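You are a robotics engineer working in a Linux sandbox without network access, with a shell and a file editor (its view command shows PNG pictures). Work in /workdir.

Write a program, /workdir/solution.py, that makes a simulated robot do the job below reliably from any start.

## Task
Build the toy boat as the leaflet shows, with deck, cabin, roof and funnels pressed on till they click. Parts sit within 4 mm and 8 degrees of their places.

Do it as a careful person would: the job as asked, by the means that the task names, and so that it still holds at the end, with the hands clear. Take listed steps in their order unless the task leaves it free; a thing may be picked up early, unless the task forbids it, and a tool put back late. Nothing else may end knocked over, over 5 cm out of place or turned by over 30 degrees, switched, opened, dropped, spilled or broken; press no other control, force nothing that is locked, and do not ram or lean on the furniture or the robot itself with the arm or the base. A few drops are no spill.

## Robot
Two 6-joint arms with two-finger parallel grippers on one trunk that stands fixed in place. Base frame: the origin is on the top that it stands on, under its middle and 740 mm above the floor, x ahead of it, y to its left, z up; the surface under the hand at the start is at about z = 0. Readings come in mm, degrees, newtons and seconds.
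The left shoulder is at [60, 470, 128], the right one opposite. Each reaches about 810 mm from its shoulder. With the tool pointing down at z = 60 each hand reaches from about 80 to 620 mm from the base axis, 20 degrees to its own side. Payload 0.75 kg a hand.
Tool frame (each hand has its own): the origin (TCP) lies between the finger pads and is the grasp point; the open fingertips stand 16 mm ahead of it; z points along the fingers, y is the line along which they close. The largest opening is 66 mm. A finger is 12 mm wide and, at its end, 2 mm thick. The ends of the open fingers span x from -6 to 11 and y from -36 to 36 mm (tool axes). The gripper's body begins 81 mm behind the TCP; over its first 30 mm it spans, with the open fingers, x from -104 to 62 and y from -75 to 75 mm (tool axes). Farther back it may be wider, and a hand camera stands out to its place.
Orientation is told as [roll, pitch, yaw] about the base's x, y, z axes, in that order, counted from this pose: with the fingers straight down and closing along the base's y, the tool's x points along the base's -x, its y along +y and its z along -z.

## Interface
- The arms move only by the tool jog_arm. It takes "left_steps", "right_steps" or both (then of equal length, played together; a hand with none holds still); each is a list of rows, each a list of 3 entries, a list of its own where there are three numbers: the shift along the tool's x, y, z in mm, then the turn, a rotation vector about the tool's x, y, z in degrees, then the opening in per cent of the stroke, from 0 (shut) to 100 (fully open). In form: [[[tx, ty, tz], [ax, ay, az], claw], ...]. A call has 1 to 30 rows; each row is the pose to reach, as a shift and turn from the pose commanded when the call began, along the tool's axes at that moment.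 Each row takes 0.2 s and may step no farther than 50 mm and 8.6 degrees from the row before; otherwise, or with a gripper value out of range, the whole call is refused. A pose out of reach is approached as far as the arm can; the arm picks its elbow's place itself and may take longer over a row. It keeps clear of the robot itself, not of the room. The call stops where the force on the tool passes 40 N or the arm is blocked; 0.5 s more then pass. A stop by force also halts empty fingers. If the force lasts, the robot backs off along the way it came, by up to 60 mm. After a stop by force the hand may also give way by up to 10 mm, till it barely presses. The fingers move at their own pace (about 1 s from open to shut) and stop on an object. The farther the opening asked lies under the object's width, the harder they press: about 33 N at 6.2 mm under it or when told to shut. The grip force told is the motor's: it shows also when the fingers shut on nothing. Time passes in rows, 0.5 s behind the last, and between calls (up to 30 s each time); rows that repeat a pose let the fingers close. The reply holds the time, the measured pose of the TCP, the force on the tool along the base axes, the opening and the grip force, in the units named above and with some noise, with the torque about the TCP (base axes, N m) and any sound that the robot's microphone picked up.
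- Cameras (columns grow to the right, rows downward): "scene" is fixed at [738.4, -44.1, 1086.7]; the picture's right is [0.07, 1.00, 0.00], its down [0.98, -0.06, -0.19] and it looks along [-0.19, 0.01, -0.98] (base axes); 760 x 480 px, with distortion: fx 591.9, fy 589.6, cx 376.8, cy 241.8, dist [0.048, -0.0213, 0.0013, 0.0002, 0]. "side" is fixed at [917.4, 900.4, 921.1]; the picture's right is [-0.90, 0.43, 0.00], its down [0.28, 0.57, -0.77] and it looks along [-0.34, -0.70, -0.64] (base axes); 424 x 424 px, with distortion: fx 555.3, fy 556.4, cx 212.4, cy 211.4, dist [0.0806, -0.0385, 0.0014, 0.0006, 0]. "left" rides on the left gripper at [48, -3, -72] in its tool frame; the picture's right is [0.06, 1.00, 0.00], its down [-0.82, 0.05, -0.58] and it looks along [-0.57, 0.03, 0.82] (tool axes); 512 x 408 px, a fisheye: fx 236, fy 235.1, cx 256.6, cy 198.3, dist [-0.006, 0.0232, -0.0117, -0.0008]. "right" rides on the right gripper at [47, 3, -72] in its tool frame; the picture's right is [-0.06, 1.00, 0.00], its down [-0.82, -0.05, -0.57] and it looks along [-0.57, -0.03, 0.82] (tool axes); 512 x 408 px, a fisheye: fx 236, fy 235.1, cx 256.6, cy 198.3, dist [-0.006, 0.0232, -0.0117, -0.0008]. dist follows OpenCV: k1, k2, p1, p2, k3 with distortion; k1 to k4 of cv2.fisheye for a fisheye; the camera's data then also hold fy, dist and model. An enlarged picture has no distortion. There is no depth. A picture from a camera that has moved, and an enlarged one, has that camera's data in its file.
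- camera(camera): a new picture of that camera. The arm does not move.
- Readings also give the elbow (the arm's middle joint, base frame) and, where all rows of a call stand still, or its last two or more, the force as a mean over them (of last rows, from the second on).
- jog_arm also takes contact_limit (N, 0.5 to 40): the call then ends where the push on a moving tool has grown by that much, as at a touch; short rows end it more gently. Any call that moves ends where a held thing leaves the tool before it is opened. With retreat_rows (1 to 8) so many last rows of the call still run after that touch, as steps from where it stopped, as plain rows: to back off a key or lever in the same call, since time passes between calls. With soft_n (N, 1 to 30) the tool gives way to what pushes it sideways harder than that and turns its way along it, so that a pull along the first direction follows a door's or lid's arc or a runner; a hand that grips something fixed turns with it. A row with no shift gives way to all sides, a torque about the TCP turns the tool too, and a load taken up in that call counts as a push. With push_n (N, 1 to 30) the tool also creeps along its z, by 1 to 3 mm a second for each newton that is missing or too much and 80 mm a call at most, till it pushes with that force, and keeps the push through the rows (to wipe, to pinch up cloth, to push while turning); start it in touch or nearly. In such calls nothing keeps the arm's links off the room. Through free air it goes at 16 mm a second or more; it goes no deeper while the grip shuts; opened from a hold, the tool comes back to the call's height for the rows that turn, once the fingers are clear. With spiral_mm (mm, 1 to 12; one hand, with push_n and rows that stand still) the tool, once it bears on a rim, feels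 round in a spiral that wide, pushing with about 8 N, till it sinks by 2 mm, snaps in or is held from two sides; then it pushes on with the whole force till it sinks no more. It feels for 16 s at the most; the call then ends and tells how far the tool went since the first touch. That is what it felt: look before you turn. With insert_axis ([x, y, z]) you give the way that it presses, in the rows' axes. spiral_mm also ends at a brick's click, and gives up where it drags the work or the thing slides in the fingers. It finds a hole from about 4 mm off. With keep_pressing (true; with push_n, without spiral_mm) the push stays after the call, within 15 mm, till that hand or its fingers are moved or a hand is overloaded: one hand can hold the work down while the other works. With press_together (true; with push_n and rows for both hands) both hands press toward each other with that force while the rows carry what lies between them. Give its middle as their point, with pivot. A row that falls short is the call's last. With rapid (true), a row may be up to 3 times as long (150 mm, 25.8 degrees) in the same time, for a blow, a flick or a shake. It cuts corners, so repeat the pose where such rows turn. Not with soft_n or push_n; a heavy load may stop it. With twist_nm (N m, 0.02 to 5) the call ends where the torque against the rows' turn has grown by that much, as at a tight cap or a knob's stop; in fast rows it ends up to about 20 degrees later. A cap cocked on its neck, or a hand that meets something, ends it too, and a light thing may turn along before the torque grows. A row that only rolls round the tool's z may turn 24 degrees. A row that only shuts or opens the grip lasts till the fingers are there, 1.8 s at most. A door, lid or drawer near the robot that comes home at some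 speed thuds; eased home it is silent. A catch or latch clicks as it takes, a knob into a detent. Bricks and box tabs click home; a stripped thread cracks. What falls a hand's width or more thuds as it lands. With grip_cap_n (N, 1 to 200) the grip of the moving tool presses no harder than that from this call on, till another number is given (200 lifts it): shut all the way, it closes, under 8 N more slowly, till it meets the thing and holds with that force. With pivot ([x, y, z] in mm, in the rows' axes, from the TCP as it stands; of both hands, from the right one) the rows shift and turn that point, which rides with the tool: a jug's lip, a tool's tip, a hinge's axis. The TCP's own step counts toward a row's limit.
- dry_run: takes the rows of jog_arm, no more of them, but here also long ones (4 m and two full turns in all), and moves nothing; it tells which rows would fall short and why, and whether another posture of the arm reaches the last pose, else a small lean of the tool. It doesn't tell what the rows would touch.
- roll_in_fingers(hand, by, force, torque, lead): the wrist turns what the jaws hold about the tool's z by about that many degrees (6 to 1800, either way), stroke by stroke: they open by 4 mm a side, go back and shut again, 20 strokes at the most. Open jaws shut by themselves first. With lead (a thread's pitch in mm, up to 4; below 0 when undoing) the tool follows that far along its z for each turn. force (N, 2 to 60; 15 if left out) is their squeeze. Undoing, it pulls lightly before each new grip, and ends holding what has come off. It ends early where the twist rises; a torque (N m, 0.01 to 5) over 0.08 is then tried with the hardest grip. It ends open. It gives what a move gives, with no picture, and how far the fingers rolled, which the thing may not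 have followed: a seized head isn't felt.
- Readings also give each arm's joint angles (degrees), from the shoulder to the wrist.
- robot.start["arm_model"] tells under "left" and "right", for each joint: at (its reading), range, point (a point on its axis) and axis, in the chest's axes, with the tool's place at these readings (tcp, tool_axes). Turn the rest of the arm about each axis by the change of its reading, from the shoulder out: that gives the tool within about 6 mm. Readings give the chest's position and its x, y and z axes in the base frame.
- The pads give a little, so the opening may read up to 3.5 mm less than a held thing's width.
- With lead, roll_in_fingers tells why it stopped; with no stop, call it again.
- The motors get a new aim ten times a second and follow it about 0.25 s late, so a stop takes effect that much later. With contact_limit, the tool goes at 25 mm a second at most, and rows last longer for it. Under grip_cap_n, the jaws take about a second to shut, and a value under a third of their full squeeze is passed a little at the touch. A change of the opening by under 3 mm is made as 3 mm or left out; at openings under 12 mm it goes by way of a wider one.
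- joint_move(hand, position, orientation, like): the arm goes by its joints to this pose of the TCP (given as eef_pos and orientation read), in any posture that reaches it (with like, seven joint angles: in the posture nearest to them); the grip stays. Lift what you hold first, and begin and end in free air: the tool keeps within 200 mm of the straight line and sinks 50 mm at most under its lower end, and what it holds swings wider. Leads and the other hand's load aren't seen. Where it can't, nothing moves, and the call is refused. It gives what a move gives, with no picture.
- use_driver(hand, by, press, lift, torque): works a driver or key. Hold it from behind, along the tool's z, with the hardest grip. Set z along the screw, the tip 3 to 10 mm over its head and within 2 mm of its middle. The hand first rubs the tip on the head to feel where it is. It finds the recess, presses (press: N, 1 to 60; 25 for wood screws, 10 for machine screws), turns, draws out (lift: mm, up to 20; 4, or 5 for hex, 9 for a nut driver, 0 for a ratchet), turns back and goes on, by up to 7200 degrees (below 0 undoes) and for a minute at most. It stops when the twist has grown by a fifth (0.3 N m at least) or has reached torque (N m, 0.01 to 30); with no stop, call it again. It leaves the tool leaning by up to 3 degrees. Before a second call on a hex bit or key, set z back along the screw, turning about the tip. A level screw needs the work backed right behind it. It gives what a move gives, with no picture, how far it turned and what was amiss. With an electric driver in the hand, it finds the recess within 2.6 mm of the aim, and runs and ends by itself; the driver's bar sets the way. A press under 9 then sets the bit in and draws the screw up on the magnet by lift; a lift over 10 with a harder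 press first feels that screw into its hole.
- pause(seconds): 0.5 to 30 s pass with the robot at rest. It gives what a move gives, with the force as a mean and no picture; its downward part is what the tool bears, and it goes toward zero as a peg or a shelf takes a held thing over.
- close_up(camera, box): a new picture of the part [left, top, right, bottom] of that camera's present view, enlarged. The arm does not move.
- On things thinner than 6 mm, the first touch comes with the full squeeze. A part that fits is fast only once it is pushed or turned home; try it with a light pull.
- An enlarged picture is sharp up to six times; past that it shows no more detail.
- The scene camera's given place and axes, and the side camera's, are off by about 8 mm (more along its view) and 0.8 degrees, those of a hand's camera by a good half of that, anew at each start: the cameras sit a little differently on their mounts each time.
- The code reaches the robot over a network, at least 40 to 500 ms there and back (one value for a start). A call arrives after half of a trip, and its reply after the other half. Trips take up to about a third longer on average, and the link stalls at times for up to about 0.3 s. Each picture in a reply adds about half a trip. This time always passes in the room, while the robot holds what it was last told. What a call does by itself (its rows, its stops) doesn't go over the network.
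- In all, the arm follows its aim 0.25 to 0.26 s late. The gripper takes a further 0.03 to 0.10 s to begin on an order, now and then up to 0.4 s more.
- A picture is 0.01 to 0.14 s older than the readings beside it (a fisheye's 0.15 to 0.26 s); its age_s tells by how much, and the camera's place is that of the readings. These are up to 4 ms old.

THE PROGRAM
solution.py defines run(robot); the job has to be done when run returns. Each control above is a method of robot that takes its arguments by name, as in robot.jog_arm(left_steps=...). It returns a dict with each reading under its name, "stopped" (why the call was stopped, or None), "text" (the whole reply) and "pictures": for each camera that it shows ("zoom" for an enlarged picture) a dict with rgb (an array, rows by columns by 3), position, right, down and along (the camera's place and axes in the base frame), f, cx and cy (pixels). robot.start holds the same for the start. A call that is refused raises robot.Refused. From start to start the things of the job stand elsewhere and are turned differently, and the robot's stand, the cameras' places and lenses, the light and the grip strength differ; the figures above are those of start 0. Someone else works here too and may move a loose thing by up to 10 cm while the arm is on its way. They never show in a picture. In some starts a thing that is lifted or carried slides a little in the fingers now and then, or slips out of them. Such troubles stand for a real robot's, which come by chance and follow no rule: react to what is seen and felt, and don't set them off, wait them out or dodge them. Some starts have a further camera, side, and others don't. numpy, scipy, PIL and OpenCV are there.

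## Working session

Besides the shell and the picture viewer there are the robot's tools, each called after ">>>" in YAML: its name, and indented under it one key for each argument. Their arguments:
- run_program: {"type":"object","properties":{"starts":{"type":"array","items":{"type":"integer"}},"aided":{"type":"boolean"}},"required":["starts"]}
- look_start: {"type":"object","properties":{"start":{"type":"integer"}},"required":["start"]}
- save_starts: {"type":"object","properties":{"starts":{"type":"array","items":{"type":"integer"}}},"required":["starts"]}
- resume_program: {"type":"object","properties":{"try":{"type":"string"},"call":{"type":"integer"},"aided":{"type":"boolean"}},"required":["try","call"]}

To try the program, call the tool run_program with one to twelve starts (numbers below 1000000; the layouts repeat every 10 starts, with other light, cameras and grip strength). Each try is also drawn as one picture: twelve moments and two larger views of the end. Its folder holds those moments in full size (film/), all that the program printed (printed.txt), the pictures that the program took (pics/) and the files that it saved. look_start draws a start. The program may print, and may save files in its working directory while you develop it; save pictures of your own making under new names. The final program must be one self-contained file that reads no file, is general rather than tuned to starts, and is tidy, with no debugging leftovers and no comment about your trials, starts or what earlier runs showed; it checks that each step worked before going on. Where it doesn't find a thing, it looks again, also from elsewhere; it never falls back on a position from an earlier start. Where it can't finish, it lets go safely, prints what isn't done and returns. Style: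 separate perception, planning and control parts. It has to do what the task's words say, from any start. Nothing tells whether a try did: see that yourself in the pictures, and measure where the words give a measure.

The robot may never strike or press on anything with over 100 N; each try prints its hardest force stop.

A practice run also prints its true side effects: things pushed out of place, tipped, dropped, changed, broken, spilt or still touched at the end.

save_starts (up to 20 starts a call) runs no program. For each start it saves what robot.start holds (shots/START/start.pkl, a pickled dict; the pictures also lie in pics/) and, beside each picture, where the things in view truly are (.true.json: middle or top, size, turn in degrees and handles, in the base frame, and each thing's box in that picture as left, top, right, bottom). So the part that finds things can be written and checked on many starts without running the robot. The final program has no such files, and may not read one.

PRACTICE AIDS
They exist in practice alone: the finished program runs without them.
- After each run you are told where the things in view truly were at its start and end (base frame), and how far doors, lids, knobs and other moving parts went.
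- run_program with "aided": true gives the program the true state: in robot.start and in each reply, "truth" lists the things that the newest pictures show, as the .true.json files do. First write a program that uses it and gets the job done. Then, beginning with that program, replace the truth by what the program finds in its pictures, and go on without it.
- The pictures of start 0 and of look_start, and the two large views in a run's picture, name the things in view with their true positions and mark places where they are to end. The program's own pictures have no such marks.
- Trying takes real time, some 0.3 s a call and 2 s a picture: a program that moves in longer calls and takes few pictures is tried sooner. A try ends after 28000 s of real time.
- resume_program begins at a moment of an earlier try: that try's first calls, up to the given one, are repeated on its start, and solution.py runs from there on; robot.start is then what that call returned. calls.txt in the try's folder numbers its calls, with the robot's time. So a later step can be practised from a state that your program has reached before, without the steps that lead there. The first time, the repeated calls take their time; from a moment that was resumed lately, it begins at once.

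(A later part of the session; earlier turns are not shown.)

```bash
    grain = int(2 ** np.clip(np.round(np.log2(min(sways[-1] / 2, extent / 3))), 1, 4))
    draws = 1.3 * random.standard_normal((2500, 6))
    while True:
        for _ in range(2):
            order = np.argsort(-scores(draws, grain))[:400]
            leaders = []
            while len(order) and len(leaders) < 12:
                leaders.append(draws[order[0]])
                order = order[np.linalg.norm((draws[order] - leaders[-1]) * sways, axis=1) > 1.2 * grain]
            stride = np.minimum(0.7 * grain / sways, 0.6)
            draws = np.vstack([leaders, np.repeat(leaders, 60, axis=0) + stride * random.standard_normal((60 * len(leaders), 6))])
        if grain <= 2:
            return [twisted(expected, root @ leader) for leader in leaders[:keep]]
        grain //= 2


def locate(view, shape, expected, doubt, screens=None):
    """The best fit of the shape near an expected pose in the camera's frame."""
    starts = search(view, shape, expected, doubt, screens)
    sightings = [refine(view, shape, start, expected, doubt, screens, (6, 4)) for start in starts + [expected]]
    best = max(sightings, key=lambda s: s.match + 0.5 * s.colour)
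    return refine(view, shape, best.frame, expected, doubt, screens, (4, 3))

EOF
cat > dev/core.py <<'EOF'
import re,json,os,glob,pickle,sys
W='/workdir/'
def params():
    t=open(W+'src/30_models.tpl').read()
    P={k:float(v) for k,v in re.findall(r'<(\w+)=(-?[\d.]+)>',t)}
    if os.path.exists(W+'src/params.json'): P.update({k:v for k,v in json.load(open(W+'src/params.json')).items() if k in P})
    return P
def models_src(P=None,nd=None):
    P=P or params()
    fmt=(lambda k,v:repr(float(v))) if nd is None else (lambda k,v:'%g'%round(v,3 if '_s' in k and abs(v)<1.01 and k[-2:] in('sx','sy') else nd))
    return re.sub(r'<(\w+)(=-?[\d.]+)?>',lambda m:fmt(m.group(1),P[m.group(1)]),open(W+'src/30_models.tpl').read())
def source(upto='99',nd=None):
    out=''
    for f in sorted(glob.glob(W+'src/[0-9]*')):
        if os.path.basename(f)[:2]>upto: continue
        out+=models_src(nd=nd) if f.endswith('.tpl') else open(f).read()
    return out
def load(g,upto='99'):
    s=source(upto);fn='/tmp/solution_dev.py';open(fn,'w').write(s);exec(compile(s,fn,'exec'),g)
EOF
cat > dev/draw.py <<'EOF'
import cv2,numpy as np
def overlay(view,items,scale=1.5,text='',crop=None):
    im=(255*(view.rgb[...,::-1]/255.)**0.75).astype(np.uint8);im=cv2.resize(im,None,fx=scale,fy=scale,interpolation=cv2.INTER_CUBIC)
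    allp=[]
    for it in items:
        if hasattr(it,'detail'):
            o,sl,w,res=it.detail;px=o.in_picture(view,it.frame)[0];good=w>0.25*np.percentile(w,80)
        elif isinstance(it,tuple):
            o,fr=it;px=o.in_picture(view,fr)[0];good=None
        else: continue
        allp.append(px)
        for k,p in enumerate(px):
            c=(255,255,0) if good is None else (0,255,0) if good[k] else (255,0,255)
            q=((p+.5)*scale-.5)*16;cv2.circle(im,(int(q[0]),int(q[1])),12,c,-1,cv2.LINE_AA,4)
    if crop and allp:
        p=np.vstack(allp)*scale;c=(p.min(0)+p.max(0))/2;h=crop//2
        im=cv2.getRectSubPix(im,(crop,crop),(float(int(c[0]))+.5,float(int(c[1]))+.5))
    cv2.putText(im,text,(5,18),0,.5,(0,255,255),1,cv2.LINE_AA);return im
EOF
cat > dev/fit1.py <<'EOF'
import sys;sys.path.insert(0,'/workdir/dev')
import core,pickle,time,json;core.load(globals(),'49')
from draw import overlay
from mont import mont
np.set_printoptions(suppress=True,linewidth=220,precision=2)
def shapes():
    return {'boat hull':hull_shape(),'boat deck':deck_shape(),'paddle wheel axle':axle_shape(),'ballast weight':ballast_shape(),'boat cabin':cabin_shape(),'cabin roof':roof_shape(),'boat funnel':funnel_shape(),'white lifebuoy':buoy_shape(WHITE),'orange lifebuoy':buoy_shape(ORANGE),'toy captain':captain_shape(),'boat mast':mast_shape()}
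def truth_pose(t):
    c=np.array(t['centre'],float);c[2]=t['foot_top_z'][0] if 'axle' not in t['name'] else c[2]
    return upright(c,t['yaw']*DEG)
def things(start):
    T=start['truth'];return T['things'] if isinstance(T,dict) else T
def rpy(o): return Rotation.from_euler('xyz',o,degrees=True).as_matrix()@FINGERS_DOWN
def handeye0(start,side): return inverse(pose(rpy(start[side+'_orientation']),start[side+'_eef_pos']))@View(start['pictures'][side]).told
def calib_fingers(view,X0,width):
    E=inverse(X0);G=twist_map(X0);doubt=G@spread([4,4,4],.5)@G.T
    return locate(view,finger_shape(width),E,doubt)
if __name__=='__main__':
    ims=[]
    for i in range(20):
        s=pickle.load(open(f'shots/{i}/start.pkl','rb'))
        for side in ('left','right'):
            v=View(s['pictures'][side]);X0=handeye0(s,side);t=time.time();r=calib_fingers(v,X0,s[side+'_grip_width'])
            X=inverse(r.frame);print(i,side,X[:3,3]-X0[:3,3],twist_between(X0,X)[3:]/DEG,'%.2f %.2f t%.2f'%(r.match,r.colour,time.time()-t))
            if i<3: ims.append(overlay(v,[r],1.5)[100:550,100:650])
    mont(ims,'v/a.png',3)
EOF
python3 dev/fit1.py
```

```text
0 left [-4.71 -3.   -9.12] [1.13 0.23 0.07] 0.81 0.81 t0.18
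0 right [ -6.36  -0.98 -11.99] [ 0.98 -0.06 -0.11] 0.79 0.81 t0.15
1 left [-2.85 -2.8  -6.94] [ 1.62  0.02 -0.35] 0.80 0.75 t0.15
1 right [ 1.27  4.62 -8.71] [ 1.06 -0.46  0.15] 0.81 0.85 t0.14
2 left [-6.4  -1.08 -1.37] [ 1.26 -0.05 -0.17] 0.77 0.82 t0.14
2 right [  0.95  -3.08 -10.98] [1.2  0.09 0.05] 0.82 0.86 t0.14
3 left [  1.96  -1.65 -16.68] [1.53 0.06 0.14] 0.82 0.74 t0.13
3 right [ -1.08  -1.53 -13.19] [ 1.05 -0.12 -0.05] 0.85 0.88 t0.13
4 left [-5.4   4.51 -5.41] [0.71 0.17 0.01] 0.80 0.83 t0.14
4 right [ -1.12  -4.83 -10.14] [ 1.04 -0.33 -0.03] 0.82 0.86 t0.14
5 left [ -6.13   2.94 -12.19] [ 0.8  -0.27 -0.38] 0.80 0.71 t0.13
5 right [-6.47  2.29 -6.  ] [ 0.94 -0.06  0.03] 0.82 0.88 t0.13
6 left [-11.04   0.01  -2.63] [-0.1   0.45  0.21] 0.80 0.75 t0.14
6 right [-5.47  3.45 -5.67] [1.58 0.01 0.3 ] 0.80 0.82 t0.15
7 left [ -2.58  -4.12 -10.49] [0.89 0.33 0.11] 0.81 0.81 t0.14
7 right [-3.47 -5.81 -9.75] [ 0.81 -0.21 -0.33] 0.84 0.87 t0.14
8 left [  1.14  -3.36 -15.46] [1.1  0.2  0.25] 0.83 0.83 t0.15
8 right [ -1.41   5.09 -15.75] [ 0.64 -0.1   0.63] 0.85 0.89 t0.15
9 left [-3.92  3.85 -6.63] [ 1.29 -0.01  0.43] 0.81 0.84 t0.14
9 right [-3.04 -2.17 -6.55] [ 1.36 -0.12  0.36] 0.81 0.87 t0.14
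10 left [-2.43 -3.88 -5.52] [ 1.39  0.16 -0.15] 0.78 0.82 t0.14
10 right [  4.25  -1.05 -12.76] [ 1.62 -0.1   0.35] 0.81 0.86 t0.15
11 left [ -2.32   2.86 -19.45] [ 0.74  0.39 -0.49] 0.82 0.85 t0.14
11 right [ -2.75   7.75 -12.38] [1.2  0.31 0.3 ] 0.81 0.85 t0.14
12 left [-11.63  -6.14  -1.71] [ 0.49  0.05 -0.23] 0.86 0.61 t0.14
12 right [-4.46 -0.06 -7.97] [1.19 0.04 0.63] 0.82 0.85 t0.15
13 left [-3.26 -1.53 -7.37] [0.99 0.39 0.14] 0.80 0.85 t0.14
13 right [ -3.63  -2.4  -14.2 ] [1.01 0.15 0.3 ] 0.81 0.86 t0.14
14 left [  0.64  -1.27 -18.11] [0.94 0.07 0.09] 0.82 0.84 t0.14
14 right [-2.43 -0.85 -9.59] [ 1.43 -0.03 -0.26] 0.81 0.87 t0.14
15 left [ 1.23 -0.86 -9.89] [ 1.78 -0.    0.31] 0.83 0.88 t0.14
15 right [-9.73 -2.03 -3.14] [ 0.67 -0.07  0.05] 0.84 0.86 t0.14
16 left [-1.18 -1.43 -9.43] [ 1.41  0.32 -0.57] 0.80 0.87 t0.14
16 right [-7.28  0.48 -1.96] [ 0.77 -0.28 -0.43] 0.83 0.83 t0.14
17 left [-7.95  2.31 -6.26] [ 0.42  0.45 -0.07] 0.83 0.83 t0.14
17 right [ -4.3    5.32 -11.88] [0.92 0.05 0.42] 0.82 0.84 t0.13
18 left [-6.65  5.34 -7.66] [ 1.17  0.92 -0.15] 0.83 0.81 t0.14
18 right [-3.23  6.15 -6.25] [ 0.87 -0.47  0.48] 0.84 0.83 t0.14
19 left [-5.26  2.42 -2.14] [ 1.32  0.3  -0.  ] 0.79 0.82 t0.13
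19 right [-5.12 -0.23 -5.7 ] [ 0.97 -0.31  0.16] 0.81 0.86 t0.14
```

View /workdir/v/a.png

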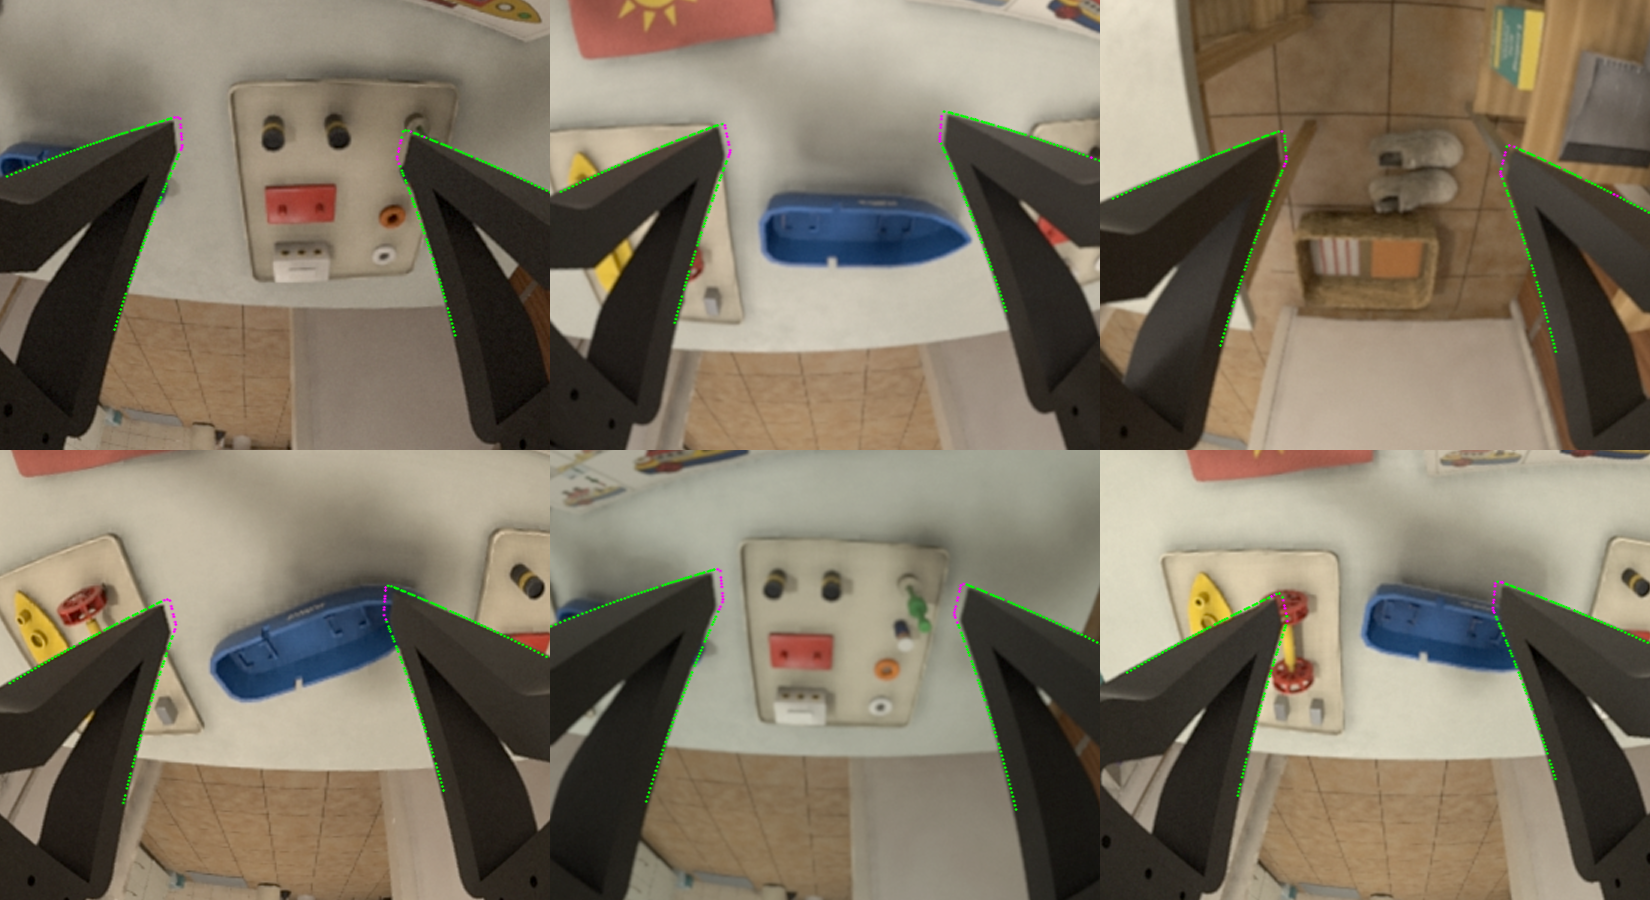

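```bash
cd /workdir; ls; ls dev src runs; wc -l src/* dev/*; cat src/10_geometry.py src/20_shape.py
```

```text
data
dev
pics
runs
shots
solution.py
src
start0
v
dev:
an1.py
an2.py
col1.py
core.py
draw.py
e1.py
e2.py
e3.py
exp_base.py
fit1.py
kin.py
mont.py
plot.py
rect.py
v1.py

runs:
002_start5
003_start5
004_start5
005_start4
005_start7

src:
10_geometry.py
20_shape.py
30_models.tpl
40_fit.py
   87 src/10_geometry.py
  228 src/20_shape.py
  122 src/30_models.tpl
  245 src/40_fit.py
   17 dev/an1.py
   20 dev/an2.py
   20 dev/col1.py
   19 dev/core.py
   18 dev/draw.py
   24 dev/e1.py
   10 dev/e2.py
   35 dev/e3.py
   68 dev/exp_base.py
   26 dev/fit1.py
   30 dev/kin.py
   11 dev/mont.py
   19 dev/plot.py
   26 dev/rect.py
   11 dev/v1.py
 1036 total
"""Build the toy boat of the leaflet with two arms and their hand cameras.

Lengths are in mm.  A pose is a 4 x 4 matrix; a twist is a small motion (shift, turn in
radians) along a pose's own axes.
"""
import cv2
import numpy as np
from scipy.spatial.transform import Rotation

# ======================================================================================
# Geometry
# ======================================================================================

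DEG = np.pi / 180
EX, EY, UP = np.eye(3)
FINGERS_DOWN = np.diag([-1.0, 1.0, -1.0])


def unit(v):
    v = np.asarray(v, float)
    return v / np.maximum(np.linalg.norm(v, axis=-1, keepdims=True), 1e-12)


def turn(vector):
    return cv2.Rodrigues(np.asarray(vector, float).reshape(3, 1))[0]


def turn_vector(matrix):
    return Rotation.from_matrix(matrix).as_rotvec()


def pose(rotation=np.eye(3), place=(0, 0, 0)):
    result = np.eye(4)
    result[:3, :3], result[:3, 3] = rotation, place
    return result


def shift(x, y, z):
    return pose(place=(x, y, z))


def upright(place, heading):
    return pose(turn(UP * heading), place)


def heading_of(frame):
    return np.arctan2(frame[1, 0] - frame[0, 1], frame[0, 0] + frame[1, 1])


def lean_of(frame):
    return np.arccos(np.clip(frame[2, 2], -1, 1))


def wrapped(angle, period=2 * np.pi):
    return (angle + period / 2) % period - period / 2


def inverse(frame):
    return pose(frame[:3, :3].T, -frame[:3, :3].T @ frame[:3, 3])


def carry(frame, points):
    return np.asarray(points, float) @ frame[:3, :3].T + frame[:3, 3]


def twisted(frame, twist):
    return frame @ pose(turn(twist[3:]), twist[:3])


def twist_between(first, second):
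    step = inverse(first) @ second
    return np.r_[step[:3, 3], turn_vector(step[:3, :3])]


def twist_map(frame):
    """The matrix that tells a twist of `frame` along the axes of its parent."""
    rotation = frame[:3, :3]
    result = np.zeros((6, 6))
    result[:3, :3] = result[3:, 3:] = rotation
    result[:3, 3:] = np.cross(frame[:3, 3], rotation.T).T
    return result


def spread(shifts, turns_deg):
    """The covariance of a twist from its standard deviations."""
    return np.diag(np.r_[np.ones(3) * shifts, np.ones(3) * turns_deg * DEG] ** 2)


# ======================================================================================
# Perception: shapes and their outlines
# ======================================================================================

class Shape:
    """A rigid thing: sampled curves that may show as edges, and a skin that hides things.

    A curve sample is a ball of some radius on a core line, with the normals of the two faces
    that meet there.  That covers sharp edges, rounded edges, cylinders and cones alike.
    """

    def __init__(self, step=1.0):
        self.step = step
        self.curves = np.zeros((0, 18))
        self.skin = np.zeros((0, 3, 3))
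        self.skin_paint = np.zeros(0, int)

    def add(self, other, frame=np.eye(4)):
        curves = other.curves.copy()
        curves[:, :3] = carry(frame, curves[:, :3])
        for k in (3, 6, 9):
            curves[:, k:k + 3] = curves[:, k:k + 3] @ frame[:3, :3].T
        self.curves = np.vstack([self.curves, curves])
        self.skin = np.concatenate([self.skin, carry(frame, other.skin)])
        self.skin_paint = np.r_[self.skin_paint, other.skin_paint]
        return self

    def curve(self, core, along, first, second, step, paint, radius=0.0, slope=0.0, kind="ridge",
              crease=1.0):
        """kind: a "ridge" can be a silhouette, a "seam" never is, a "tube" always is."""
        rows = np.zeros((len(core), 18))
        rows[:, :3], rows[:, 3:6], rows[:, 6:9], rows[:, 9:12] = core, along, first, second
        cosine = (rows[:, 6:9] * rows[:, 9:12]).sum(1)
        width = {"ridge": np.sqrt(np.clip((1 + cosine) / 2, 0, 1)), "seam": 2, "tube": -2}[kind]
        for k, value in enumerate((radius, slope, width, crease * (kind != "tube"), step, paint)):
            rows[:, 12 + k] = value
        self.curves = np.vstack([self.curves, rows])

    def fractions(self, length, least=1):
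        count = max(least, int(length / self.step + 0.37))
        return (np.arange(count)[:, None] + 0.5) / count, length / count

    def line(self, start, end, first, second, paint, **style):
        start, end = np.asarray(start, float), np.asarray(end, float)
        share, step = self.fractions(np.linalg.norm(end - start))
        self.curve(start + share * (end - start), unit(end - start), first, second, step, paint, **style)

    def cover(self, rings, paint, capped=True):
        """Skin between rings that run anticlockwise and rise on the outside."""
        rings = np.asarray(rings, float)
        if capped:
            rings = np.concatenate([np.broadcast_to(rings[0].mean(0), rings[:1].shape), rings,
                                    np.broadcast_to(rings[-1].mean(0), rings[:1].shape)])
        following = np.roll(rings, -1, axis=1)
        skin = np.concatenate([np.stack([rings[:-1], following[:-1], following[1:]], 2),
                               np.stack([rings[:-1], following[1:], rings[1:]], 2)]).reshape(-1, 3, 3)
        skin = skin[np.linalg.norm(np.cross(skin[:, 1] - skin[:, 0], skin[:, 2] - skin[:, 0]), axis=1) > 1e-3]
        self.skin = np.concatenate([self.skin, skin])
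        self.skin_paint = np.r_[self.skin_paint, np.full(len(skin), paint)]

    def loft(self, rings, paint, levels=None, uprights=True):
        """A flat-faced body through polygons; `levels` names those whose edges are drawn."""
        rings = np.asarray(rings, float)
        following = np.roll(rings, -1, axis=1)
        sides = unit(np.cross(following[:-1] - rings[1:], following[1:] - rings[:-1]))
        lids = np.broadcast_to(UP, rings[:1].shape)
        faces = np.concatenate([-lids, sides, lids])

        def edge(start, end, first, second):
            bend = np.cross(first, second) @ unit(end - start)
            if abs(bend) > 0.05:
                self.line(start, end, first, second, paint, kind="ridge" if bend > 0 else "seam",
                          crease=float(first @ second < 0.75))

        for level in range(len(rings)):
            for k in range(rings.shape[1]):
                if levels is None or level in levels:
                    edge(rings[level, k], following[level, k], faces[level + 1, k], faces[level, k])
                if uprights and level + 1 < len(rings) and rings[level + 1, k, 2] > rings[level, k, 2]:
                    edge(rings[level, k], rings[level + 1, k], sides[level, k - 1], sides[level, k])
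        self.cover(rings, paint)
        return self

    def block(self, low, high, radius, paint, foot=True, crease=0.5):
        """A box with rounded edges; without `foot` it grows out of a face under it."""
        low, high = np.array(low, float) + radius, np.array(high, float) - radius
        if not foot:
            low[2] -= radius
        for axis in range(3):
            others = [(axis + 1) % 3, (axis + 2) % 3]
            for signs in ((1, 1), (1, -1), (-1, 1), (-1, -1)):
                start, normals = low.copy(), np.eye(3)[others] * np.array(signs)[:, None]
                start[others] = np.where(np.array(signs) > 0, high[others], low[others])
                end = start.copy()
                end[axis] = high[axis]
                if foot or normals[:, 2].min() >= 0:
                    self.line(start, end, *normals, paint, radius=radius, crease=crease)
        corners = np.array([[high[0], low[1]], high[:2], [low[0], high[1]], low[:2]]).repeat(2, axis=0)
        outward = np.array([[0, -1], [1, 0], [1, 0], [0, 1], [0, 1], [-1, 0], [-1, 0], [0, -1]])
        self.cover([np.c_[corners + outward * grow, np.full(8, z)] for grow, z in
                    ((0, low[2] - radius * foot), (radius, low[2]), (radius, high[2]), (0, high[2] + radius))], paint)
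        return self

    def lathe(self, profile, paint, centre=(0, 0), crease=1.0, sides=12, capped=True):
        """A turned body from (radius, height, rounding) points, rising on the outside.

        A rounding of None draws no edge at that point.  `paint` may be a list, one entry a point.
        """
        points = np.array([p[:2] for p in profile], float)
        paints = np.broadcast_to(paint, len(points))
        ways = np.vstack([[1, 0], unit(np.diff(points, axis=0)), [-1, 0]])
        normals = np.c_[ways[:, 1], -ways[:, 0]]
        middle = np.r_[centre, 0.0]
        rims = []
        for k, (point, rounding) in enumerate(zip(points, (p[2] for p in profile))):
            first, second = normals[k], normals[k + 1]
            convex = first[0] * second[1] - first[1] * second[0] > 1e-6
            radius = (rounding or 0) * convex
            core = point - radius * (first + second) / max(1 + first @ second, 1e-6)
            rims.append([core + radius * n for n in (first, unit(first + second), second)][:3 if radius else 1])
            if rounding is None:
                continue
            share, step = self.fractions(2 * np.pi * point[0], 12)
            out = np.c_[np.cos(2 * np.pi * share), np.sin(2 * np.pi * share), 0 * share]
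            self.curve(middle + out * core[0] + UP * core[1], np.cross(UP, out), out * first[0] + UP * first[1],
                       out * second[0] + UP * second[1], step, paints[k], radius=radius,
                       kind="ridge" if convex else "seam",
                       crease=crease * (radius < 1.6) * (1.0 if first @ second < 0.9 or not convex else 0.0))
        for k in range(len(points) - 1):
            start, end, normal = rims[k][-1], rims[k + 1][0], normals[k + 1]
            if normal[0] > 0.7 and end[1] - start[1] > 0.5 and (profile[k][2], profile[k + 1][2]) != (None, None):
                share, step = self.fractions(end[1] - start[1])
                wall = start + share * (end - start)
                radius = wall[:, 0] / normal[0]
                self.curve(middle + UP * (wall[:, 1] - radius * normal[1])[:, None], UP, EX, EX, step, paints[k],
                           radius=radius, slope=normal[1], kind="tube")
        angles = np.arange(sides) * 2 * np.pi / sides
        count = len(self.skin)
        self.cover([middle + np.c_[r * np.cos(angles), r * np.sin(angles), np.full(sides, z)]
                    for rim in rims for r, z in rim], paints[0], capped)
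        nearest = np.searchsorted(np.maximum.accumulate(points[:, 1]), self.skin[count:, :, 2].mean(1), "right") - 1
        self.skin_paint[count:] = paints[np.clip(nearest, 0, len(points) - 1)]
        return self

    def drop(self, where):
        """Leave out the curve samples whose core points `where` picks."""
        self.curves = self.curves[~where(self.curves[:, :3])]
        return self

    def corners(self):
        points = self.skin.reshape(-1, 3)
        low, high = points.min(0), points.max(0)
        return np.array([[x, y, z] for x in (low[0], high[0]) for y in (low[1], high[1]) for z in (low[2], high[2])])


def first_hits(rays, skin):
    """For rays from the origin: the multiple of each at which it meets the skin, and the face."""
    normals = np.cross(skin[:, 1] - skin[:, 0], skin[:, 2] - skin[:, 0])
    offsets = (normals * skin[:, 0]).sum(1)
    facing = np.flatnonzero(offsets < 0)
    reach, face = np.full(len(rays), np.inf), np.zeros(len(rays), int)
    rays32 = rays.astype(np.float32)
    inside = np.ones((len(rays), len(facing)), bool)
    for k in range(3):
        inside &= rays32 @ np.cross(skin[facing, k], skin[facing, k - 1]).astype(np.float32).T >= 0
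    ray, hit = np.nonzero(inside)
    hit = facing[hit]
    multiple = offsets[hit] / np.minimum((rays[ray] * normals[hit]).sum(1), -1e-9)
    order = np.argsort(-multiple)
    reach[ray[order]], face[ray[order]] = multiple[order], hit[order]
    return reach, face


class Outline:
    """The edges of a shape that a view shows, with the shape at a pose in the camera's frame."""

    def __init__(self, view, shape, frame, screens=None, gap=3.0):
        curves, eye = shape.curves, inverse(frame)[:3, 3]
        sight = curves[:, :3] - eye
        size = curves[:, 16] * view.focal[0] / np.linalg.norm(sight, axis=1)
        kept = np.flatnonzero(np.diff(np.floor(np.r_[0, np.cumsum(size / gap)])) > 0)
        curves, sight, size = curves[kept], sight[kept], np.maximum(size[kept], gap)
        core, along, first, second = (curves[:, k:k + 3] for k in (0, 3, 6, 9))
        radius, slope, width, crease = curves[:, 12:16].T
        ahead = (sight * along).sum(1)
        square = sight - along * ahead[:, None]
        towards, middle = unit(square), unit(first + second)
        across = np.cross(along, towards)
        tip = (-radius - slope * ahead) / np.maximum(np.linalg.norm(square, axis=1), 1e-9)
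        side = np.sqrt(np.clip(1 - slope ** 2 - tip ** 2, 0, 1))
        normal = [slope[:, None] * along + tip[:, None] * towards + sign * side[:, None] * across for sign in (1, -1)]
        valid = [(side > 0.05) & ((n * middle).sum(1) >= width) for n in normal]
        points = [core + radius[:, None] * n for n in normal + [middle]]
        facing = np.maximum((unit(sight) * first).sum(1), (unit(sight) * second).sum(1))
        valid.append((crease > 0) & (facing < -0.08))
        valid, count = np.concatenate(valid), len(curves)
        source = np.tile(np.arange(count), 3)[valid]
        self.source = kept[source]
        self.points, self.normals = np.vstack(points)[valid], np.vstack(normal + [across])[valid]
        self.along, self.paint = along[source], curves[source, 17].astype(int)
        self.rim = (np.arange(3 * count) < 2 * count)[valid]
        seen_length = np.linalg.norm(np.cross(unit(sight), along), axis=1)[source]
        self.weight = seen_length * size[source] / gap * np.where(self.rim, 1, crease[source])
        self.blur = np.where(self.rim, 0, 0.4 * radius[source])
        self.whole = self.weight.sum()
        self.keep(view.shows(carry(frame, self.points)) & (seen_length > 0.2))
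        skin, paints = carry(frame, shape.skin), shape.skin_paint
        if screens is not None:
            skin, paints = np.concatenate([skin, screens.skin]), np.r_[paints, screens.skin_paint]
        rays = carry(frame, self.points + 0.3 * self.normals * self.rim[:, None])
        self.keep((1 - first_hits(rays, skin)[0]) * np.linalg.norm(rays, axis=1) < 1.0)
        reach, face = first_hits(carry(frame, self.points + 1.5 * self.normals), skin)
        self.border = self.rim & (np.isinf(reach) | (paints[face] != self.paint))

    def keep(self, chosen):
        for name in ("source", "points", "normals", "along", "paint", "rim", "weight", "blur"):
            setattr(self, name, getattr(self, name)[chosen])

    def in_picture(self, view, frame):
        """Pixels, unit normals and tangents in the picture, and pixels a mm across the edge."""
        pixels, moved, ahead = (view.project(carry(frame, self.points + 0.1 * d))
                                for d in (0, self.normals, self.along))
        tangent = unit(ahead - pixels)
        normal = tangent[:, ::-1] * (1, -1)
        scale = 10 * ((moved - pixels) * normal).sum(1)
        return pixels, normal * np.sign(scale)[:, None], tangent, np.abs(scale)
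```

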